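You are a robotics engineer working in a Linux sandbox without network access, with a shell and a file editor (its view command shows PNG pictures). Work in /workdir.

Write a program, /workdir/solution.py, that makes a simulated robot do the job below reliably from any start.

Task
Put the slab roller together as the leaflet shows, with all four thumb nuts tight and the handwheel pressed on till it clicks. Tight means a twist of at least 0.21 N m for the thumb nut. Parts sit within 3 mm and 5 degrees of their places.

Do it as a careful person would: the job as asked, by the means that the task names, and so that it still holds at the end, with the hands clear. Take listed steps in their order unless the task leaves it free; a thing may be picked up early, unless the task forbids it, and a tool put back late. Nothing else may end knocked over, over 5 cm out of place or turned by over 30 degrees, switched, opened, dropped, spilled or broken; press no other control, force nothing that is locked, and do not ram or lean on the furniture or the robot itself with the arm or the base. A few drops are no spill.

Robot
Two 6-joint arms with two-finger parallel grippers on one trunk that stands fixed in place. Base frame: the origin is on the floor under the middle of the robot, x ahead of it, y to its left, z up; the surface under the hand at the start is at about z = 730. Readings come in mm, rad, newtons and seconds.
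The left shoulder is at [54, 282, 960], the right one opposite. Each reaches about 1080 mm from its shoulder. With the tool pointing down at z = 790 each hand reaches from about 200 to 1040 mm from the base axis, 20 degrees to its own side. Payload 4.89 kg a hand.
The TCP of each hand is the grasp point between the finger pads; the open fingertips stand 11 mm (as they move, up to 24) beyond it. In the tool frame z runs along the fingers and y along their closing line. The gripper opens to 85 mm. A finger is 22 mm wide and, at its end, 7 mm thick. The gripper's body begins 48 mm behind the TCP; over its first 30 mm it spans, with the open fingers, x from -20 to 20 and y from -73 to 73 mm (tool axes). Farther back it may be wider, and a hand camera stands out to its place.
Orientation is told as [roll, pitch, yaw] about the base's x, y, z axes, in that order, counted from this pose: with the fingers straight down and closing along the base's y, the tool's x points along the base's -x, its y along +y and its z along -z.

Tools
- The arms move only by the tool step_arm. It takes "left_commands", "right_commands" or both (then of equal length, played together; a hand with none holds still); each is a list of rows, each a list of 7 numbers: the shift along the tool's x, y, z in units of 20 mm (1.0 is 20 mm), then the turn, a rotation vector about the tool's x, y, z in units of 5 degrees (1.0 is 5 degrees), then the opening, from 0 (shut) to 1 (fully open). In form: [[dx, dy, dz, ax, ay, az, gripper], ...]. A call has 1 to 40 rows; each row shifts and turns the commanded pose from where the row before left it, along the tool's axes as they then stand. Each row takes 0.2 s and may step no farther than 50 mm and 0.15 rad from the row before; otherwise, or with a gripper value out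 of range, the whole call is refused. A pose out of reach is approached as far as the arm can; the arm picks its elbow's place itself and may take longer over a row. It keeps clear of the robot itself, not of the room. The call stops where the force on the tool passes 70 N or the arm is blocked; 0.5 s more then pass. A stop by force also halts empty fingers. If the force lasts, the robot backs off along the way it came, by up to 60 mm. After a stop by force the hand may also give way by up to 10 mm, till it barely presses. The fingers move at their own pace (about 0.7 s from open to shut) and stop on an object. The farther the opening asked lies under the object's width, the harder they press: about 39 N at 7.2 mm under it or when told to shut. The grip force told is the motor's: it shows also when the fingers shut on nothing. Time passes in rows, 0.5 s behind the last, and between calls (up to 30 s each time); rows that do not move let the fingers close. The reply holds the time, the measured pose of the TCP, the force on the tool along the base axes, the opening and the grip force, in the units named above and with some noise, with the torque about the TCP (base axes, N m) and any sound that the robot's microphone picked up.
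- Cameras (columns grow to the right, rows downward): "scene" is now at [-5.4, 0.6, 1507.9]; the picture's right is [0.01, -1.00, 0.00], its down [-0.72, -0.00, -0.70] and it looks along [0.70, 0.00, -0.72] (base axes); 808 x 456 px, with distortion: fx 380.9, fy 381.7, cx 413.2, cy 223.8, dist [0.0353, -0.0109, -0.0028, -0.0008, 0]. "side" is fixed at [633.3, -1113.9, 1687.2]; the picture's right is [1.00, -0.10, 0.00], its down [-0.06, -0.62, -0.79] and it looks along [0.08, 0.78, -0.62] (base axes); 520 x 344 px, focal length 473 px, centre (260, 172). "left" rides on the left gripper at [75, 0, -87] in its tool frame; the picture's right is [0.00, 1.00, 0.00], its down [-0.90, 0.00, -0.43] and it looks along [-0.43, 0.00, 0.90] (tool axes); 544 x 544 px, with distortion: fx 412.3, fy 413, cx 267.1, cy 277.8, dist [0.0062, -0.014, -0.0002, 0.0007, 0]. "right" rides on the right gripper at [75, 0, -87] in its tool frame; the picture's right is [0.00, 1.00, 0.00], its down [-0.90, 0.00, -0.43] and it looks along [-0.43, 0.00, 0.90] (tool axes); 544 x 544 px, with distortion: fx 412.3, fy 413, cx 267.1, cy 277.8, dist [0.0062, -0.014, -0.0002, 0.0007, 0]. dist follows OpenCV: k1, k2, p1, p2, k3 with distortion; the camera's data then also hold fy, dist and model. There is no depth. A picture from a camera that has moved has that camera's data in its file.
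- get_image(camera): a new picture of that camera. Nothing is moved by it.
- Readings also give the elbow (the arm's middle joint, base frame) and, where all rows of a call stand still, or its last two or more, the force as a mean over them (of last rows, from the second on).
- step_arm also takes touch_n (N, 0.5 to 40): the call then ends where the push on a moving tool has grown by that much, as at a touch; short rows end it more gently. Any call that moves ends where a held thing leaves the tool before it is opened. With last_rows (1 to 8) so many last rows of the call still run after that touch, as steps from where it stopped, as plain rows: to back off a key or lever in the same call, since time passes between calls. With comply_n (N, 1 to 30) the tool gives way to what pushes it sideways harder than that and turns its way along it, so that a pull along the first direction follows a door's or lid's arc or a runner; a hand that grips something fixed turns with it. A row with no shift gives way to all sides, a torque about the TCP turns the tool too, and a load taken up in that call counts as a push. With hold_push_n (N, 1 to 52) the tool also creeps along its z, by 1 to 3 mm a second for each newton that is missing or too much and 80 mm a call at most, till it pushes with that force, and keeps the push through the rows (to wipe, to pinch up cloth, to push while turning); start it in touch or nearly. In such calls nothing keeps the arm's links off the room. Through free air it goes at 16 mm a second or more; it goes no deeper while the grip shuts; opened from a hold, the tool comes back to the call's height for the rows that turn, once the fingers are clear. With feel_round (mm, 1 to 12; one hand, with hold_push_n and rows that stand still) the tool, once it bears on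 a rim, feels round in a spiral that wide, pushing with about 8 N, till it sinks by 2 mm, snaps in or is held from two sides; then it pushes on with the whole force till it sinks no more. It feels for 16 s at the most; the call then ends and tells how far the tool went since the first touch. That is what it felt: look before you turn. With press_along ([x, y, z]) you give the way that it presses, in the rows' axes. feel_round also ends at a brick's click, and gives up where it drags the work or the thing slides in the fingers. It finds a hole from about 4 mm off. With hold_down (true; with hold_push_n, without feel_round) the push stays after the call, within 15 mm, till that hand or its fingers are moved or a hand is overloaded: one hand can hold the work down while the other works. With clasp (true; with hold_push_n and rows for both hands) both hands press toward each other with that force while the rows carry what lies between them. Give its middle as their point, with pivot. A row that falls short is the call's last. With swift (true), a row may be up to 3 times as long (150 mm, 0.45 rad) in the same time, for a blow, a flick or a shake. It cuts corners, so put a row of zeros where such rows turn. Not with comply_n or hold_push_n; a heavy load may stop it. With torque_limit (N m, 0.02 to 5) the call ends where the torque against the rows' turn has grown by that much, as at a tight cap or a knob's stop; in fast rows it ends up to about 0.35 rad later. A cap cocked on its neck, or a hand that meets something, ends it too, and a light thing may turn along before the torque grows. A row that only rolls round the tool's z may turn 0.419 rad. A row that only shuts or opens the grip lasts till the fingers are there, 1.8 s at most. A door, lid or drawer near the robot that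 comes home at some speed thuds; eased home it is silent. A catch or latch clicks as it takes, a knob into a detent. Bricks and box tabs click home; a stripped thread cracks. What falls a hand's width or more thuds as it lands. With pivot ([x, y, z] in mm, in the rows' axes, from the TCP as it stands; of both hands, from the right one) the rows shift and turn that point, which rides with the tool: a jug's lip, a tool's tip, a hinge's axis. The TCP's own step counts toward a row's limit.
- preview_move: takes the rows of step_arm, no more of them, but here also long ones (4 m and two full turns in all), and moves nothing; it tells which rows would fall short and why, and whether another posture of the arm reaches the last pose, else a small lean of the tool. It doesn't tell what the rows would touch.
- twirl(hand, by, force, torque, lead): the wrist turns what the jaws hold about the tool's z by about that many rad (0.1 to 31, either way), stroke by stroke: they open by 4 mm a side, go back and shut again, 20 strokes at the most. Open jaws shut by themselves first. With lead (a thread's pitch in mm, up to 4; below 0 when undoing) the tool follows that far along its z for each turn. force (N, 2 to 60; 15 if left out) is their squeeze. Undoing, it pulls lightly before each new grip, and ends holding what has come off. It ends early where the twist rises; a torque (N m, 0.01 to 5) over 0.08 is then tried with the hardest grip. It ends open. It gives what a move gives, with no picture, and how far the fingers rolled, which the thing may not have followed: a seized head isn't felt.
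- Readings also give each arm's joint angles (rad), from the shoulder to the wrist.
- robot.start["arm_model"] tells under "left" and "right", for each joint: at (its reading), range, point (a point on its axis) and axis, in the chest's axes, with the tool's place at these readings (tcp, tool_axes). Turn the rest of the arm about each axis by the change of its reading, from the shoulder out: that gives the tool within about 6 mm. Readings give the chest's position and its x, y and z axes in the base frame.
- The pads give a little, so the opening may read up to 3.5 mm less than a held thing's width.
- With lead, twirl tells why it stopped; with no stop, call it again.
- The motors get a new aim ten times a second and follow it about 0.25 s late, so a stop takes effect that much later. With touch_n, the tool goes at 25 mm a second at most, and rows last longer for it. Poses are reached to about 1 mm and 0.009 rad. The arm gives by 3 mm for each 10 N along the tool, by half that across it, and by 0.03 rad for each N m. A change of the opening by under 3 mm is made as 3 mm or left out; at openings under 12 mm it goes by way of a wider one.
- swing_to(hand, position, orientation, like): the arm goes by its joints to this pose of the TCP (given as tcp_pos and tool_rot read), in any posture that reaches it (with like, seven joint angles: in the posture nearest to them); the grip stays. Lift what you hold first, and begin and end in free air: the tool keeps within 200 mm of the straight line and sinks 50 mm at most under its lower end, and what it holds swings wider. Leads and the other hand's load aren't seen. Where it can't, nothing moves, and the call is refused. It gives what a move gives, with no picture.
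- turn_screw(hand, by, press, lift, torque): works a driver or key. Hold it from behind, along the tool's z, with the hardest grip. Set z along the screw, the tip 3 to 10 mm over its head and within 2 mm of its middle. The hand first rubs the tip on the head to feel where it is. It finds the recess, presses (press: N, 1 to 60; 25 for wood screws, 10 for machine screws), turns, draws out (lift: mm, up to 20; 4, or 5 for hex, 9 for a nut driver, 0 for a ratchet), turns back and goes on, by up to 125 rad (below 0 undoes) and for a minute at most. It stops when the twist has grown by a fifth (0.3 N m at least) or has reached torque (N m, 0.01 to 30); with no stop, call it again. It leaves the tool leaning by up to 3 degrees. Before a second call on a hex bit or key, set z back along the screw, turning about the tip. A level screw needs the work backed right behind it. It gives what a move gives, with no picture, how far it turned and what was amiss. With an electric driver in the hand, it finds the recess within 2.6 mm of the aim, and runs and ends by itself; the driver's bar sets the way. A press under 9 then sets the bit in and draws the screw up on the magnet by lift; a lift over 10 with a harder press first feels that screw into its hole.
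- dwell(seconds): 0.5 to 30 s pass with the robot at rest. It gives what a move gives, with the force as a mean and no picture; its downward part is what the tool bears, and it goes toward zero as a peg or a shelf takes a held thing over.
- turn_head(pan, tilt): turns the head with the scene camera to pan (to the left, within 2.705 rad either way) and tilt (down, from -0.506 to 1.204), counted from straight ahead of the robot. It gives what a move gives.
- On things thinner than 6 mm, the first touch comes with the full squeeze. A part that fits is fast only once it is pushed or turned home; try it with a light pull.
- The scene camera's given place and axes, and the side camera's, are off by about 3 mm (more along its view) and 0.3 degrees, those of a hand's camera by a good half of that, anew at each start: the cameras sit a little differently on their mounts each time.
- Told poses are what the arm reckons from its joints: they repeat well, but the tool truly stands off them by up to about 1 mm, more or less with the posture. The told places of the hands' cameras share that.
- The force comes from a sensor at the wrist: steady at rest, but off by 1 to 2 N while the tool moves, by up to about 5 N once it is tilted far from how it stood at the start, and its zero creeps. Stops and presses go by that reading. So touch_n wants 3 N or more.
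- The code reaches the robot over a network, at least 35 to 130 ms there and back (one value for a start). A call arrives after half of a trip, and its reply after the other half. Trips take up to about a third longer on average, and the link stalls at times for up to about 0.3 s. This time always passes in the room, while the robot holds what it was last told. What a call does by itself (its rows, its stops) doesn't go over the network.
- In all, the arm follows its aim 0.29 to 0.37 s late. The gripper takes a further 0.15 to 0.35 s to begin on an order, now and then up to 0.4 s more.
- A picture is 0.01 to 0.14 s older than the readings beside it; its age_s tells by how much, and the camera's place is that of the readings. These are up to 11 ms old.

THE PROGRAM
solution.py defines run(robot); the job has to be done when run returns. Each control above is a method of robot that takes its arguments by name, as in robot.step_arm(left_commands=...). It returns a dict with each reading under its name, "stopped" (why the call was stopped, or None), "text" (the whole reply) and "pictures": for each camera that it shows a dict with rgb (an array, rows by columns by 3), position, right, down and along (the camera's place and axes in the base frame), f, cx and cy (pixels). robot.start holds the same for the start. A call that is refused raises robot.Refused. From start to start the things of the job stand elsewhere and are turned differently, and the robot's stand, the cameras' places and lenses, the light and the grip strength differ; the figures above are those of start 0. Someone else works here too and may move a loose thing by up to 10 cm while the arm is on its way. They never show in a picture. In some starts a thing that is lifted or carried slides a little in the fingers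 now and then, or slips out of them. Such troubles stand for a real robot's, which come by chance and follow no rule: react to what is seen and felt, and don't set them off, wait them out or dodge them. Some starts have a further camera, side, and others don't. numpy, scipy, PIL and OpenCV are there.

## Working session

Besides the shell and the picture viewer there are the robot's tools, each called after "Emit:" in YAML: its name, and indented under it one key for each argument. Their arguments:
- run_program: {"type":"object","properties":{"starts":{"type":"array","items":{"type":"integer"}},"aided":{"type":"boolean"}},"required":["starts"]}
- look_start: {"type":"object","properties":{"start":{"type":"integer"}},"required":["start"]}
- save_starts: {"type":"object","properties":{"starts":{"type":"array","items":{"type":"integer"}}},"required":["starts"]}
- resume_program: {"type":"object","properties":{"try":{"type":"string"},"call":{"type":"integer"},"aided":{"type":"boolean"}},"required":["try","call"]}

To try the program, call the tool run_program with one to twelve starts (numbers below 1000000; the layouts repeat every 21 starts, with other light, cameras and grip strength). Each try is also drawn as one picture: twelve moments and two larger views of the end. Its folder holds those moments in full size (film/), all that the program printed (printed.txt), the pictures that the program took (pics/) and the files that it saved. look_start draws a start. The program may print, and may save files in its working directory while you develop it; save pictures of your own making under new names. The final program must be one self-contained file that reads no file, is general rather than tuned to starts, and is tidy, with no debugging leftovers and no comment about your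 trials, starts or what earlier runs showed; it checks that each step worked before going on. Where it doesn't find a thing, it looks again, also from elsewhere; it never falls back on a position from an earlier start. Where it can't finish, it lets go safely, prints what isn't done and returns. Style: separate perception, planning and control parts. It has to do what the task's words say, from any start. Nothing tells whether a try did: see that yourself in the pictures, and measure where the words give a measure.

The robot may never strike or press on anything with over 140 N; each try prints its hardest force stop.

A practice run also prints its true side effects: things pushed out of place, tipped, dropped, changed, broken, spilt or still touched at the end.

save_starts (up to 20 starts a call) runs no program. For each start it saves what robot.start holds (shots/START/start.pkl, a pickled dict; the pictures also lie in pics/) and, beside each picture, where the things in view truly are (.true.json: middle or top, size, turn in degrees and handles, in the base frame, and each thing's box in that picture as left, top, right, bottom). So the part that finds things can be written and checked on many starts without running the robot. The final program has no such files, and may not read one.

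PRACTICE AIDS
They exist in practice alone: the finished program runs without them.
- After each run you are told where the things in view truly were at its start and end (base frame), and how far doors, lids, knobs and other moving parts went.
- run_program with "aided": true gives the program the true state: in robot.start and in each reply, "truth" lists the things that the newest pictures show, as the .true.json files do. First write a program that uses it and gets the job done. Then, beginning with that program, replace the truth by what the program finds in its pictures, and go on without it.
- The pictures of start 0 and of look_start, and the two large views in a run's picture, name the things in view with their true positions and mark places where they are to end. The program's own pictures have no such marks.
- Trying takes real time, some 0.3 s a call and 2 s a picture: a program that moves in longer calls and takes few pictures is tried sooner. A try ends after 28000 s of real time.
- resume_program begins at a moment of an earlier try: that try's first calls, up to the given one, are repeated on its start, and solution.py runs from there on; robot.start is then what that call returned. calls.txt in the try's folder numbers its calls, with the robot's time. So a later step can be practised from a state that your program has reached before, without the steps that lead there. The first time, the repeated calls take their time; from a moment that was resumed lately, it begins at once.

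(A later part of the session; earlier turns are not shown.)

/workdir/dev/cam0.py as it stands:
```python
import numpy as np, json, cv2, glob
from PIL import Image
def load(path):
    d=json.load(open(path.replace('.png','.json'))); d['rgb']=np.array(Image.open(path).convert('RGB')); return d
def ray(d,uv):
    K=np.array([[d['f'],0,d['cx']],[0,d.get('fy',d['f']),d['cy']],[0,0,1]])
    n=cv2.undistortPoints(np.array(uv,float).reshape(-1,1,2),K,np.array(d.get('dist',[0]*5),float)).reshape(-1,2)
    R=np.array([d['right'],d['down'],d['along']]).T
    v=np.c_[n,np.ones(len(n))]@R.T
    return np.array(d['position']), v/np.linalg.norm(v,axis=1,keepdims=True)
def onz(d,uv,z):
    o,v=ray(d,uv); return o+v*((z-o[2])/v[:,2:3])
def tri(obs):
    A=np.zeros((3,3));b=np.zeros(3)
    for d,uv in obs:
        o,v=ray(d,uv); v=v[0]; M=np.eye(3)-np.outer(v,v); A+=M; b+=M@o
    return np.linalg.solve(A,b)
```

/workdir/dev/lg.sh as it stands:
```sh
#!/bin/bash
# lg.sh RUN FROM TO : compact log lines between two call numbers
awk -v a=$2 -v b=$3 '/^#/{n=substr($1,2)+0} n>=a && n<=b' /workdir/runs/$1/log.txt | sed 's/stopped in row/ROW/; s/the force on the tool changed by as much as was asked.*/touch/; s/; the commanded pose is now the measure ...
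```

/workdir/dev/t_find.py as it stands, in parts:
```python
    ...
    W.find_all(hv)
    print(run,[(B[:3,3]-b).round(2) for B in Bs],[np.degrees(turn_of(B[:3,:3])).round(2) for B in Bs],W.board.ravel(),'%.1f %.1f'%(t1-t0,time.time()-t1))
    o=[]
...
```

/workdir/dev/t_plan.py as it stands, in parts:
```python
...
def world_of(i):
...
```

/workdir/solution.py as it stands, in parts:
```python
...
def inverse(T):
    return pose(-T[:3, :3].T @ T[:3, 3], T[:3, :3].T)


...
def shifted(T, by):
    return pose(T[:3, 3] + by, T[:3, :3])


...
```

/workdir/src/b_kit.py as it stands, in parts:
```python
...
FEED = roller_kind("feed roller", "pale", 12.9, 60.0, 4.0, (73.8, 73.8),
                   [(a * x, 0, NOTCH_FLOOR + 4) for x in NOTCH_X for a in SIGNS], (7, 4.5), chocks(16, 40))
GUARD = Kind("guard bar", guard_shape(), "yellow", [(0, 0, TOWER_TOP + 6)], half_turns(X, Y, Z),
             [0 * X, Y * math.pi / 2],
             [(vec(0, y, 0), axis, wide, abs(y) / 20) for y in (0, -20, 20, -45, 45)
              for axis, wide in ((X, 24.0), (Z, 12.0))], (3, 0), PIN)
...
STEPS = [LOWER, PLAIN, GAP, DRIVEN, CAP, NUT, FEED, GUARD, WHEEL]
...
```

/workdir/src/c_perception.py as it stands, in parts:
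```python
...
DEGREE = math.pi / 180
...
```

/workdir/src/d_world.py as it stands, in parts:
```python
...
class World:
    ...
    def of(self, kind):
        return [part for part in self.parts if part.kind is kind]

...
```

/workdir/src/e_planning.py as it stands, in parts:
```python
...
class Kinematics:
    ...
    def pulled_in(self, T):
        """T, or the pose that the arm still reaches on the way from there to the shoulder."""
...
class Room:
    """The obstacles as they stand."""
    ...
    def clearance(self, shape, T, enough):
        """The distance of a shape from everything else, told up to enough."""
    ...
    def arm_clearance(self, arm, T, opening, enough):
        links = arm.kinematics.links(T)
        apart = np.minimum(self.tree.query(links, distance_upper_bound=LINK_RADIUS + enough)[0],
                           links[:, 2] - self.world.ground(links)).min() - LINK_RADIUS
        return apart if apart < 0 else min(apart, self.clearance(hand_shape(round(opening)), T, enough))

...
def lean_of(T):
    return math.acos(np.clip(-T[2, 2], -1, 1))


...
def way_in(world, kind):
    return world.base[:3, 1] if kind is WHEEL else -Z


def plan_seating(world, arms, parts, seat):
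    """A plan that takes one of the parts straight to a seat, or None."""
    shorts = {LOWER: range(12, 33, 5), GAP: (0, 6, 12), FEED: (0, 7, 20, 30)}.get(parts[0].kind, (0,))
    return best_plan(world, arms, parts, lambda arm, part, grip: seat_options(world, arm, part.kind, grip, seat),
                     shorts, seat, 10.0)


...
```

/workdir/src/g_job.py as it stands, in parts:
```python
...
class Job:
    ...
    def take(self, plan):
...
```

View /workdir/start0/pics/000_scene.png

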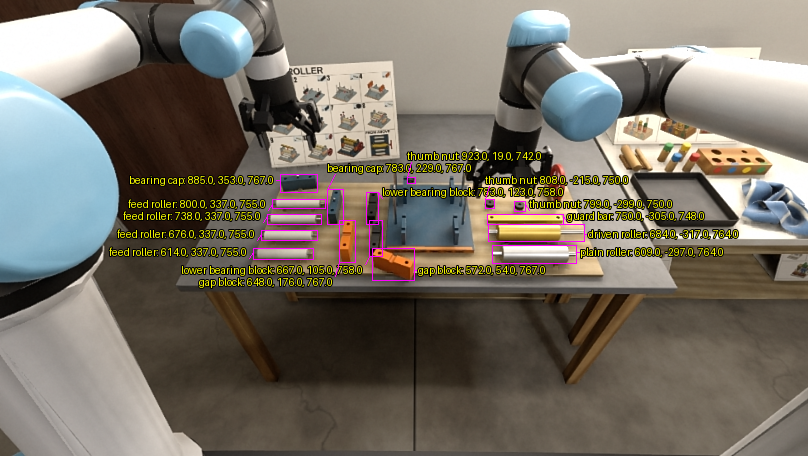

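```bash
cd /workdir; dev/lg.sh 008_start1 60 420 170 | grep -v "look \|close look\|in hand\| base " | grep "PLAN\|touch\|to go\|seated\|TROUBLE\|feel\|twirl\|lead\|hold_push" | cut -c1-175 | sed 's/ M\[[^]]*\]//; s/ r\[[^]]*\]//' | head -150
```

```text
#64 138.8 r [509.6 -197.7 772.6] e[-0. -0.4 0.2] F[-0.2 0.4 0.2] o59.2/59 {'touch_n': 6} 
#70 149.3 r [657.6 62.1 797.1] e[-0.3 0.5 1.4] F[-0.4 -0.1 -1. ] o45.0/0 {'touch_n': 6, 'comply_n': 3} 
 to go -0.1 aside [-0.28 0.68 -0.06]
 seated 0.87 [0.02 0.14 -0.64 0.1 0. -0.21]
PLAN gap block seat right c0.8 g0.0 w22.0 take 0.0 l0 o14 put 0.1 l0 s0 from [489. 37. 767.] real 239 cpu 37
#78 159.0 r [490. 36.8 796.9] e[0.1 0.1 0.3] F[-0.4 0. 0.3] o36.0/36 {'touch_n': 6} 
#88 172.9 r [658. -29.2 933.7] e[0.3 -0.2 91.3] F[-0.6 0.3 1.3] o22.0/0 {'touch_n': 6, 'comply_n': 3} ROW 7 (right hand): touch
 to go 90.0 aside [0.09 -0.22 89.99]
#89 182.2 r [658. -29.2 853.1] e[0. 0. -80.6] F[0.5 0.1 -0.8] o22.0/0 {'hold_push_n': 10, 'feel_round': 4} the right tool went since the f
#90 183.5 r [658.1 -29.2 843.1] e[0.1 0. 0.9] F[-0.5 -0.1 -0.2] o22.0/0 {'touch_n': 6, 'comply_n': 3} 
 to go -0.6 aside [0.19 -0.22 -0.61]
 seated 0.91 [-0.08 -0.2 -1.5 0.17 -0.16 -0.03]
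PLAN gap block seat left c1.0 g0.0 w22.0 take 0.0 l0 o14 put 0.1 l0 s0 from [661. 273. 767.] real 296 cpu 38
#99 198.0 l [660.6 273.1 796.4] e[0.1 -0. 0.3] F[0.6 0.7 0.4] o35.6/36 {'touch_n': 6} 
#105 209.6 l [657.5 155.4 841.9] e[0.2 -0. 0.5] F[-0.6 -0.5 1.3] o22.0/0 {'touch_n': 6, 'comply_n': 3} 
 to go -0.8 aside [0.09 0. -0.81]
 seated 0.91 [-0.29 -0.08 -1.07 -0.21 -0.23 0.04]
PLAN driven roller seat right c0.9 g0.0 w45.0 take 0.1 l0 o14 put 0.0 l0 s0 from [584. -197. 764.] real 337 cpu 39
#115 224.9 r [584.2 -197.7 771.4] e[0.2 -0.4 -0.3] F[0.1 0.5 0. ] o59.5/59 {'touch_n': 6} 
#121 235.3 r [657.6 63.5 845.9] e[0.1 0. 0.4] F[0.2 0. -2.5] o44.3/0 {'touch_n': 6, 'comply_n': 3} 
 to go -1.2 aside [0. 0.07 -1.21]
 seated 1.0 [-0.13 0.97 -0.69 0.33 0. -0.01]
PLAN bearing cap seat left c2.6 g0.5 w22.0 take 0.1 l1 o14 put 1.3 l0 s0 from [464. 295. 762.] real 374 cpu 42
#130 252.0 l [462.9 293.2 791.5] e[-0.4 -0.3 -0.3] F[0.5 -0.9 0.8] o36.3/36 {'touch_n': 6} 
#137 264.2 l [659. -28.1 888.9] e[0.8 0.4 0.8] F[0.3 -0.2 -1.9] o22.0/0 {'touch_n': 6, 'comply_n': 3} ROW 13 (left hand): touch
 to go -0.3 aside [0.48 0.47 -0.34]
 seated 0.68 [0.54 0.36 -0.75 0.56 0.24 0.21]
PLAN bearing cap seat left c2.4 g0.5 w22.0 take 0.0 l0 o14 put 1.2 l0 s0 from [683. 329. 762.] real 421 cpu 43
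#145 274.9 l [682.7 329.3 792.7] e[0. 0.1 0.6] F[-0.4 0.1 -0.2] o35.6/36 {'touch_n': 6} 
#152 286.0 l [658. 155.4 889.2] e[-0.1 -0.5 0.8] F[0.2 0.6 0. ] o22.0/0 {'touch_n': 6, 'comply_n': 3} 
 to go -0.4 aside [-0.05 -0.28 -0.38]
 seated 0.8 [0.2 0.17 -1.22 2.36 -0.09 0.18]
PLAN thumb nut seat right c1.2 g0.0 w27.5 take 0.1 l0 o14 put 0.1 l0 s0 from [772. -250. 751.] real 447 cpu 44
#162 302.4 r [772.4 -249.9 773.1] e[-0.5 0.9 0.1] F[0.2 0.2 0.8] o41.5/42 {'touch_n': 6} 
#169 313.7 r [622.2 -28.8 917. ] e[-0.3 -0.2 8.7] F[0.2 0. 1.7] o27.6/0 {'touch_n': 5} ROW 4 (right hand): touch
 to go [-0.42 0.06 7.94]
#170 378.9 r [621.7 -28.5 914. ] F[-0.3 -0.9 0.8] o41.5/0 {'by': 31.0, 'force': 20, 'torque': 0.3, 'lead': 1.25} 
#171 442.5 r [621.5 -29.4 911.7] F[-0.7 -0.2 -0.2] o41.2/0 {'by': 31.0, 'force': 20, 'torque': 0.3, 'lead': 1.25} 
#172 478.4 r [621.9 -28.8 911.1] F[-0.1 -0.2 0.2] o40.9/0 {'by': 31.0, 'force': 20, 'torque': 0.3, 'lead': 1.25} the twist at the wrist rose to the torq
 seated 0.84 [-0.67 0.03 0.92 0.65 0.71 0. ]
PLAN thumb nut seat right c1.0 g0.0 w27.5 take 0.1 l0 o14 put 0.0 l0 s0 from [859. -22. 738.] real 756 cpu 46
#180 489.1 r [860.3 -22.6 760. ] e[0.5 -0.3 -0.5] F[-0.1 -0.4 0.1] o41.9/42 {'touch_n': 6} 
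#189 500.8 r [693.6 -28.9 916.3] e[-0.1 -0.1 8.1] F[-1.2 0.1 1.7] o27.9/0 {'touch_n': 5} ROW 4 (right hand): touch
 to go [-0.23 0.2 7.52]
#190 565.4 r [693.2 -28.8 913.5] F[-0.5 -0.2 0. ] o41.5/0 {'by': 31.0, 'force': 20, 'torque': 0.3, 'lead': 1.25} 
#191 631.5 r [693.4 -28.8 911.5] F[0.2 -0.3 -0.3] o41.5/0 {'by': 31.0, 'force': 20, 'torque': 0.3, 'lead': 1.25} 
#192 669.1 r [693.3 -28.8 911. ] F[0.7 -1. 0.8] o41.9/0 {'by': 31.0, 'force': 20, 'torque': 0.3, 'lead': 1.25} the twist at the wrist rose to the torque 
 seated 0.99 [-0.39 0.38 0.57 0.38 0.32 -0. ]
PLAN thumb nut REST right c2.4 g0.5 w27.5 take 0.7 l15 o14 put 0.4 l15 s0 from [823. -207. 741.] real 1053 cpu 50
#200 682.6 r [829.5 -203. 765.5] e[0. -0.3 -0.1] F[-0.2 -0.4 0.2] o41.9/42 {'touch_n': 6} 
#204 690.1 r [777.3 -208.3 775.8] e[-0. 0.3 1.8] F[1.2 0. 1.5] o27.3/0 {'touch_n': 4} ROW 5 (right hand): touch
PLAN thumb nut seat right c0.8 g0.0 w27.5 take 0.0 l0 o14 put 0.0 l0 s0 from [783. -208. 751.] real 1078 cpu 51
#211 699.8 r [783.3 -209.1 772.6] e[0.1 0.1 -0.3] F[-0.4 0. 0.3] o41.2/42 {'touch_n': 6} 
#218 710.1 r [621.8 154.9 917.2] e[-0.4 -0.2 9.2] F[-0.6 -0.8 2.2] o27.3/0 {'touch_n': 5} ROW 4 (right hand): touch
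 to go [-0.1 -0.14 8.42]
#219 774.4 r [621.6 155.5 914.3] F[-0.6 -0.2 0.3] o40.9/0 {'by': 31.0, 'force': 20, 'torque': 0.3, 'lead': 1.25} 
#220 840.5 r [621.4 155. 912.2] F[0.1 0.2 0.1] o40.9/0 {'by': 31.0, 'force': 20, 'torque': 0.3, 'lead': 1.25} 
#221 877.1 r [621.6 155.4 911.8] F[0. -0.4 0.4] o39.1/0 {'by': 31.0, 'force': 20, 'torque': 0.3, 'lead': 1.25} the twist at the wrist rose to the torque a
 seated 0.83 [-0.2 -0.08 0.76 -0.28 0.04 -0. ]
PLAN thumb nut REST right c2.4 g1.0 w27.5 take 0.2 l11 o14 put 0.4 l15 s0 from [823. -115. 741.] real 1391 cpu 53
#229 889.5 r [829.3 -112.2 768.6] e[0.7 0.4 -0.4] F[-0.4 0.3 1.2] o41.2/42 {'touch_n': 6} 
#233 896.7 r [777.5 -133.5 777.9] e[0.4 0. 1.1] F[0.6 0.3 0.3] o26.0/0 {'touch_n': 4} ROW 5 (right hand): touch
PLAN thumb nut seat right c0.8 g0.0 w27.5 take 0.0 l0 o14 put 0.0 l0 s0 from [784. -133. 751.] real 1411 cpu 54
#240 905.4 r [784.2 -132.9 772.4] e[0.1 0.5 -0.4] F[0.3 0.5 -0.1] o41.5/42 {'touch_n': 6} 
#248 916.3 r [692.6 154.6 917.6] e[0.4 -0.4 7.7] F[0. 0.2 1.7] o26.0/0 {'touch_n': 5} ROW 4 (right hand): touch
 to go [-0.17 -0.53 7.23]
#249 981.5 r [693.4 154.9 915.3] F[0.4 0.4 0.4] o38.8/0 {'by': 31.0, 'force': 20, 'torque': 0.3, 'lead': 1.25} 
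#250 1046.5 r [693.4 155.7 912.7] F[-0.2 -0.5 0.8] o38.8/0 {'by': 31.0, 'force': 20, 'torque': 0.3, 'lead': 1.25} 
#251 1083.5 r [693.8 154.9 912.1] F[-0.4 0.4 0.4] o38.8/0 {'by': 31.0, 'force': 20, 'torque': 0.3, 'lead': 1.25} the twist at the wrist rose to the to
 seated 0.84 [-0.48 -0.28 0.33 0.05 0.59 0. ]
PLAN feed roller seat left c1.9 g0.0 w25.8 take 0.1 l0 o14 put 1.0 l30 s0 from [514. 437. 756.] real 1723 cpu 57
#260 1100.8 l [513.8 437.4 772.6] e[0.2 0.4 0.1] F[0.6 -0.7 -0.3] o39.7/40 {'touch_n': 6} 
#267 1111.8 l [592.9 63.6 812. ] e[-0.1 0.2 2.2] F[0.7 -0.1 3.3] o25.7/0 {'touch_n': 6, 'comply_n': 3} ROW 5 (left hand): touch
 to go 0.9 aside [-0.07 0.03 0.92]
 seated 0.84 [0.54 -0.23 0.44 0.15 0. 0.01]
PLAN feed roller seat left c1.6 g0.0 w25.8 take 0.1 l0 o14 put 1.0 l30 s0 from [576. 437. 756.] real 1761 cpu 59
#275 1124.9 l [575.2 437.4 773.1] e[-0.1 0.2 0.4] F[0.3 -0.2 -0.2] o39.7/40 {'touch_n': 6} 
#285 1138.7 l [722.2 62.1 814.1] e[-0.1 -0.4 4. ] F[-1.6 -2.2 -1.5] o25.7/0 {'touch_n': 6, 'comply_n': 3} ROW 5 (left hand): touch
 to go 2.4 aside [-0.31 -0.41 2.43]
#286 1156.0 l [721.4 61. 811.5] e[-0.8 -1.1 -2.6] F[14.7 5. 2.5] o25.7/0 {'hold_push_n': 10, 'feel_round': 4} the left tool went since t
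#287 1156.9 l [721.4 61. 811.5] e[0. 0. 1.3] F[14.4 5.5 4.1] o25.7/0 {'touch_n': 6, 'comply_n': 3} 
 to go -0.2 aside [-1.11 -1.51 -0.17]
 seated 0.83 [-0.28 -1.58 0.56 0.58 0. -0.71]
PLAN feed roller seat left c1.6 g0.0 w25.8 take 0.1 l0 o14 put 0.9 l15 s7 from [638. 437. 755.] real 1856 cpu 61
#296 1171.2 l [638. 436.7 772. ] e[0.6 -0.6 0.5] F[0.5 -1.1 0. ] o39.7/40 {'touch_n': 6} 
#302 1180.8 l [553.5 63.2 819.8] e[0.3 0. 0.6] F[1.1 -0.6 0.6] o25.7/0 {'touch_n': 6, 'comply_n': 3} 
 to go 7.6 aside [0.24 -0. 7.63]
 seated 0.83 [-0.37 -0.05 1.45 0.3 -0. 0.02]
PLAN feed roller seat left c2.0 g0.5 w25.8 take 0.1 l0 o14 put 0.8 l15 s0 from [701. 438. 754.] real 1889 cpu 63
#311 1195.0 l [699.4 437.1 773.8] e[0.2 0.6 -0.4] F[0.8 0.1 -0.6] o39.1/40 {'touch_n': 6} 
#318 1205.9 l [763. 62.7 815. ] e[-0.7 -0. 1.9] F[-1.8 -1.1 -1. ] o25.7/0 {'touch_n': 6, 'comply_n': 3} ROW 5 (left hand): touch
 to go 1.1 aside [-0.72 -0.04 1.13]
 seated 0.86 [-1.49 -0.6 -0.66 -1.04 0. 0.2 ]
PLAN guard bar seat left c1.4 g0.5 w24.0 take 0.1 l0 o14 put 0.0 l0 s0 from [649. -205. 748.] real 1923 cpu 64
#326 1216.8 l [650.4 -205.7 772. ] e[0.7 -0.7 0.7] F[0.8 -1.1 -0.6] o38.4/38 {'touch_n': 6} 
 TROUBLE a move was stopped: ROW 7 (left hand): the held thing left the tool
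PLAN guard bar seat left c1.6 g0.5 w24.0 take 0.3 l0 o14 put 0.0 l0 s0 from [650. -205. 747.] real 1941 cpu 64
 TROUBLE ('the guard bar is not where it was', array([649.5 , -204.72, 747.37]))
PLAN guard bar seat right c0.8 g0.0 w24.0 take 0.2 l1 o14 put 0.0 l0 s0 from [615. -163. 751.] real 1957 cpu 65
#341 1243.1 r [614.5 -164.6 772.2] e[0.7 0.7 0.1] F[0.4 0.7 1.2] o38.8/38 {'touch_n': 6} 
#347 1251.8 r [657.7 63.3 912.5] e[0.3 -0.1 9.9] F[-0.1 0.2 -0.7] o23.9/0 {'touch_n': 6, 'comply_n': 3} ROW 4 (right hand): touch
 to go 8.5 aside [0.33 -0.07 8.47]
#348 1269.8 r [658.2 63.8 902.4] e[0.5 0.5 -10.1] F[-7.3 -1.3 7.4] o24.5/0 {'hold_push_n': 10, 'feel_round': 4} the right tool went si
#349 1270.8 r [658.2 63.8 902.4] e[0. 0. -0.1] F[-7.2 -1.1 7.4] o24.5/0 {'touch_n': 6, 'comply_n': 3} 
 to go -1.6 aside [0.83 0.43 -1.63]
 seated 0.98 [1. -0.13 -0.8 0.42 0.12 0.2 ]
PLAN handwheel seat right c0.9 g0.0 w12.0 take 0.1 l0 o14 put 0.1 l0 s0 from [743. -303. 797.] real 2041 cpu 66
#357 1282.7 r [755.9 -303.4 847.7] e[-0.6 -0.1 -0.3] F[-0.2 0.5 0.7] o26.4/26 {'touch_n': 6} 
#363 1290.5 r [669.5 -97.3 888.4] e[0.2 -20.9 0.4] F[-0.2 1.2 -1.1] o11.5/0 {'touch_n': 6, 'comply_n': 3} ROW 4 (right hand): touch
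 to go 19.5 aside [0.25 -19.48 0.46]
#364 1309.0 r [672.1 -82. 889. ] e[2.6 15.3 0.6] F[3.3 -7.1 -2.7] o11.5/0 {'hold_push_n': 10, 'feel_round': 4} the right tool went sin
#365 1310.1 r [672.1 -82.3 888.5] e[-0. -6. -0.5] F[-0.5 -5.2 -0.8] o11.5/0 {'touch_n': 6, 'comply_n': 3} ROW 2 (right hand): touch
 to go 4.5 aside [2.85 -4.48 0.56]
#366 1319.4 r [671.6 -82. 889.1] e[-0.5 0.3 0.6] F[0.1 -4.4 -1.4] o11.5/0 {'hold_push_n': 10, 'feel_round': 4} ROW 2 (right hand): it 
#367 1320.7 r [671.4 -81.2 889.2] e[-0.2 -4.9 0.1] F[0.3 -5. -0.3] o11.5/0 {'touch_n': 6, 'comply_n': 3} ROW 2 (right hand): touch
 to go 3.4 aside [2.15 -3.38 1.26]
#368 1329.1 r [670.9 -81.2 889.2] e[-0.5 0. 0. ] F[0.1 -4.2 0.5] o11.5/0 {'hold_push_n': 10, 'feel_round': 4} ROW 2 (right hand): it s
#369 1330.2 r [671.3 -81.7 889.3] e[0.4 -5.4 0.1] F[-0.2 -5.1 0.1] o11.5/0 {'touch_n': 6, 'comply_n': 3} ROW 1 (right hand): touch
 to go 3.9 aside [2.05 -3.88 1.36]
#370 1347.1 r [666. -79.8 890.7] e[-5.3 1.9 1.4] F[-2.7 -9.6 -0.5] o11.5/0 {'hold_push_n': 10, 'feel_round': 4} the right tool went s
 seated 0.35 [0.69 -3.02 -1.27 -1.34 0. -2.27]
```

```bash
cd /workdir/dev; grep -h "rolled" ../runs/008_start1/log.txt ../runs/009_start1/log.txt ../runs/010_start1/log.txt | cut -c1-420 | sed -n '1p;3p' ; grep -n "left the tool" ../runs/*/log.txt | cut -c1-200; (python t_plan.py 0 16 18 | cut -c1-170)
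```

```text
fingers rolled: 17.977
fingers rolled: 4.084
../runs/006_start1/log.txt:120:move 209.9 left [464.  293.4 997.8] [0.003, -0.002, -1.398] err [ 0.  -0.3 -2.2] F [-0.4 -0.4 -0.3] M [ 0.07 -0.05  0.  ] o 0.0 35.4 ['heard: thud, thud', 'stopped in ro
../runs/008_start1/log.txt:764:#329 1221.9 l [653.4 -80.8 946.2] e[  -4.2 -143.9   14.3] r[-0.6  0.1  0. ] F[-0.3 -1.1 -0.1] M[ 0.16 -0.06  0.03] o0.0/0  stopped in row 7 (left hand): the held thing l
../runs/008_start1/log.txt:765:    TROUBLE a move was stopped: stopped in row 7 (left hand): the held thing left the tool; the commanded pose is now the measured one
../runs/009_start1/log.txt:185:#259 473.4 r [693.8 -28.7 916.6] e[0. 0. 0.] r[0. 0. 0.] F[-0.5 -0.3  0.1] M[ 0.05 -0.07  0.  ] o35.3/0 {'torque_limit': 0.15} stopped in row 14 (right hand): the held t
start 0 [758. -37.]
  lower bea seat r c3.5 g0.5 take 0.3 l0 o14 put 1.9 l0 s22 from [-91. 142.] to [  0. -92.] route (12, 959) 5.3s
  lower bea seat l c6.2 g0.5 take 1.2 l0 o14 put 3.8 l0 s22 from [ 25. 160.] to [ 0. 92.] route (27, 953) 11.8s
  thumb nut REST r c2.3 g0.5 take 0.3 l15 o14 put 0.6 l15 s0 from [ 240. -350.] to [ 126. -271.] route (6, 813) 0.8s
  thumb nut REST l c7.2 g0.0 take 2.5 l18 o14 put 3.7 l15 s0 from [165.  56.] to [126. 194.] route (11, 812) 1.2s
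  thumb nut REST l c10.4 g1.0 take 5.9 l47 o6 put 2.7 l45 s2.5 from [126. 194.] to [111. 254.] route (14, 818) 1.7s
  feed roll seat l c4.9 g0.5 take 0.4 l15 o14 put 3.3 l21 s20 from [-82. 374.] to [56.  0.] route None 21.5s
  total 58 s
start 16 [708. -37.]
  lower bea seat l c6.3 g1.0 take 1.1 l0 o14 put 3.4 l0 s17 from [ 25. 160.] to [ 0. 92.] route (27, 959) 13.3s
  thumb nut REST r c2.5 g1.0 take 0.3 l13 o14 put 0.4 l15 s0 from [ 167. -215.] to [ 126. -211.] route (5, 818) 1.0s
  feed roll seat l c3.2 g0.0 take 0.1 l0 o14 put 2.5 l15 s20 from [-82. 374.] to [56.  0.] route None 9.1s
  total 39 s
start 18 [708.  13.]
  lower bea seat l c6.3 g1.0 take 1.1 l0 o14 put 3.4 l0 s17 from [ 25. 160.] to [ 0. 92.] route (27, 959) 10.5s
  guard bar seat r c1.5 g0.5 take 0.2 l0 o14 put 0.1 l0 s0 from [ -10. -249.] to [0. 0.] route None 0.2s
  total 29 s
```

```bash
cd /workdir/dev; cat > /tmp/dbg.py <<'E'
import sys; sys.path.insert(0,'/workdir/dev')
from t_plan import *
import sol
def prep(i,upto):
    W,arms=world_of(i)
    for kind in STEPS[:STEPS.index(upto)]:
        for p,s in zip(W.of(kind),kind.seats): p.T=W.base@s; p.seat=s
    return W,arms
for i,kind,si in ((18,GUARD,0),(16,FEED,1)):
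    W,arms=prep(i,kind); seat=kind.seats[si]
    P=plan_seating(W,arms,W.of(kind),seat); g=P.grip; room=Room(W,P.part); arm=P.arm
    hover=shifted(P.put.tool,-way_in(W,kind)*(kind.entry+12-P.put.short)); start=shifted(P.take.tool,Z*25)
    print(kind.name,arm.side,P.put.short,lean_of(P.put.tool)/DEGREE,hover[:3,3]-W.base[:3,3],hover[:3,2],hover[:3,0])
    for E in (start,hover):
        for dz in range(0,300,25):
            T=arm.kinematics.pulled_in(shifted(E,Z*dz)); print('  ',dz,(T-E)[:2,3].round(),'%.1f %.1f'%(room.arm_clearance(arm,T,g.width,16),room.clearance(kind.shape,T@inverse(g.G),16)),end=';')
        print()
E
python /tmp/dbg.py
```

```text
guard bar right 0 0.0 [  0.     0.   176.03] [ 0.  0. -1.] [ 0. -1.  0.]
   0 [0. 0.] 16.0 16.0;   25 [0. 0.] 16.0 16.0;   50 [0. 0.] 16.0 4.5;   75 [0. 0.] 16.0 1.6;   100 [0. 0.] 16.0 16.0;   125 [0. 0.] 16.0 16.0;   150 [0. 0.] 16.0 16.0;   175 [0. 0.] 16.0 16.0;   200 [0. 0.] 16.0 16.0;   225 [0. 0.] 16.0 16.0;   250 [0. 0.] 16.0 16.0;   275 [0. 0.] 16.0 16.0;
   0 [0. 0.] 16.0 12.5;   25 [0. 0.] 16.0 16.0;   50 [0. 0.] 16.0 16.0;   75 [0. 0.] 16.0 16.0;   100 [0. 0.] 16.0 16.0;   125 [0. 0.] 16.0 16.0;   150 [0. 0.] 16.0 16.0;   175 [0. 0.] 16.0 16.0;   200 [0. 0.] 16.0 16.0;   225 [0. 0.] 16.0 16.0;   250 [-3. -2.] 16.0 16.0;   275 [-18. -12.] 16.0 16.0;
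feed roller left 20 14.999999999999995 [60.46  0.   87.53] [-0.26  0.   -0.97] [0. 1. 0.]
   0 [0. 0.] 16.0 16.0;   25 [0. 0.] 16.0 16.0;   50 [0. 0.] 16.0 16.0;   75 [0. 0.] 16.0 16.0;   100 [0. 0.] 16.0 16.0;   125 [0. 0.] 16.0 16.0;   150 [0. 0.] 16.0 16.0;   175 [0. 0.] 16.0 16.0;   200 [0. 0.] 16.0 16.0;   225 [0. 0.] 16.0 16.0;   250 [0. 0.] 16.0 16.0;   275 [0. 0.] 16.0 16.0;
   0 [0. 0.] 7.8 7.5;   25 [0. 0.] 12.0 7.5;   50 [-2.  1.] 16.0 5.7;   75 [-8.  5.] 16.0 5.0;   100 [-14.   9.] 16.0 16.0;   125 [-21.  13.] 16.0 16.0;   150 [-28.  18.] 16.0 16.0;   175 [-37.  24.] 16.0 16.0;   200 [-46.  30.] 16.0 16.0;   225 [-56.  36.] 16.0 16.0;   250 [-67.  43.] 16.0 16.0;   275 [-79.  51.] 16.0 16.0;
```

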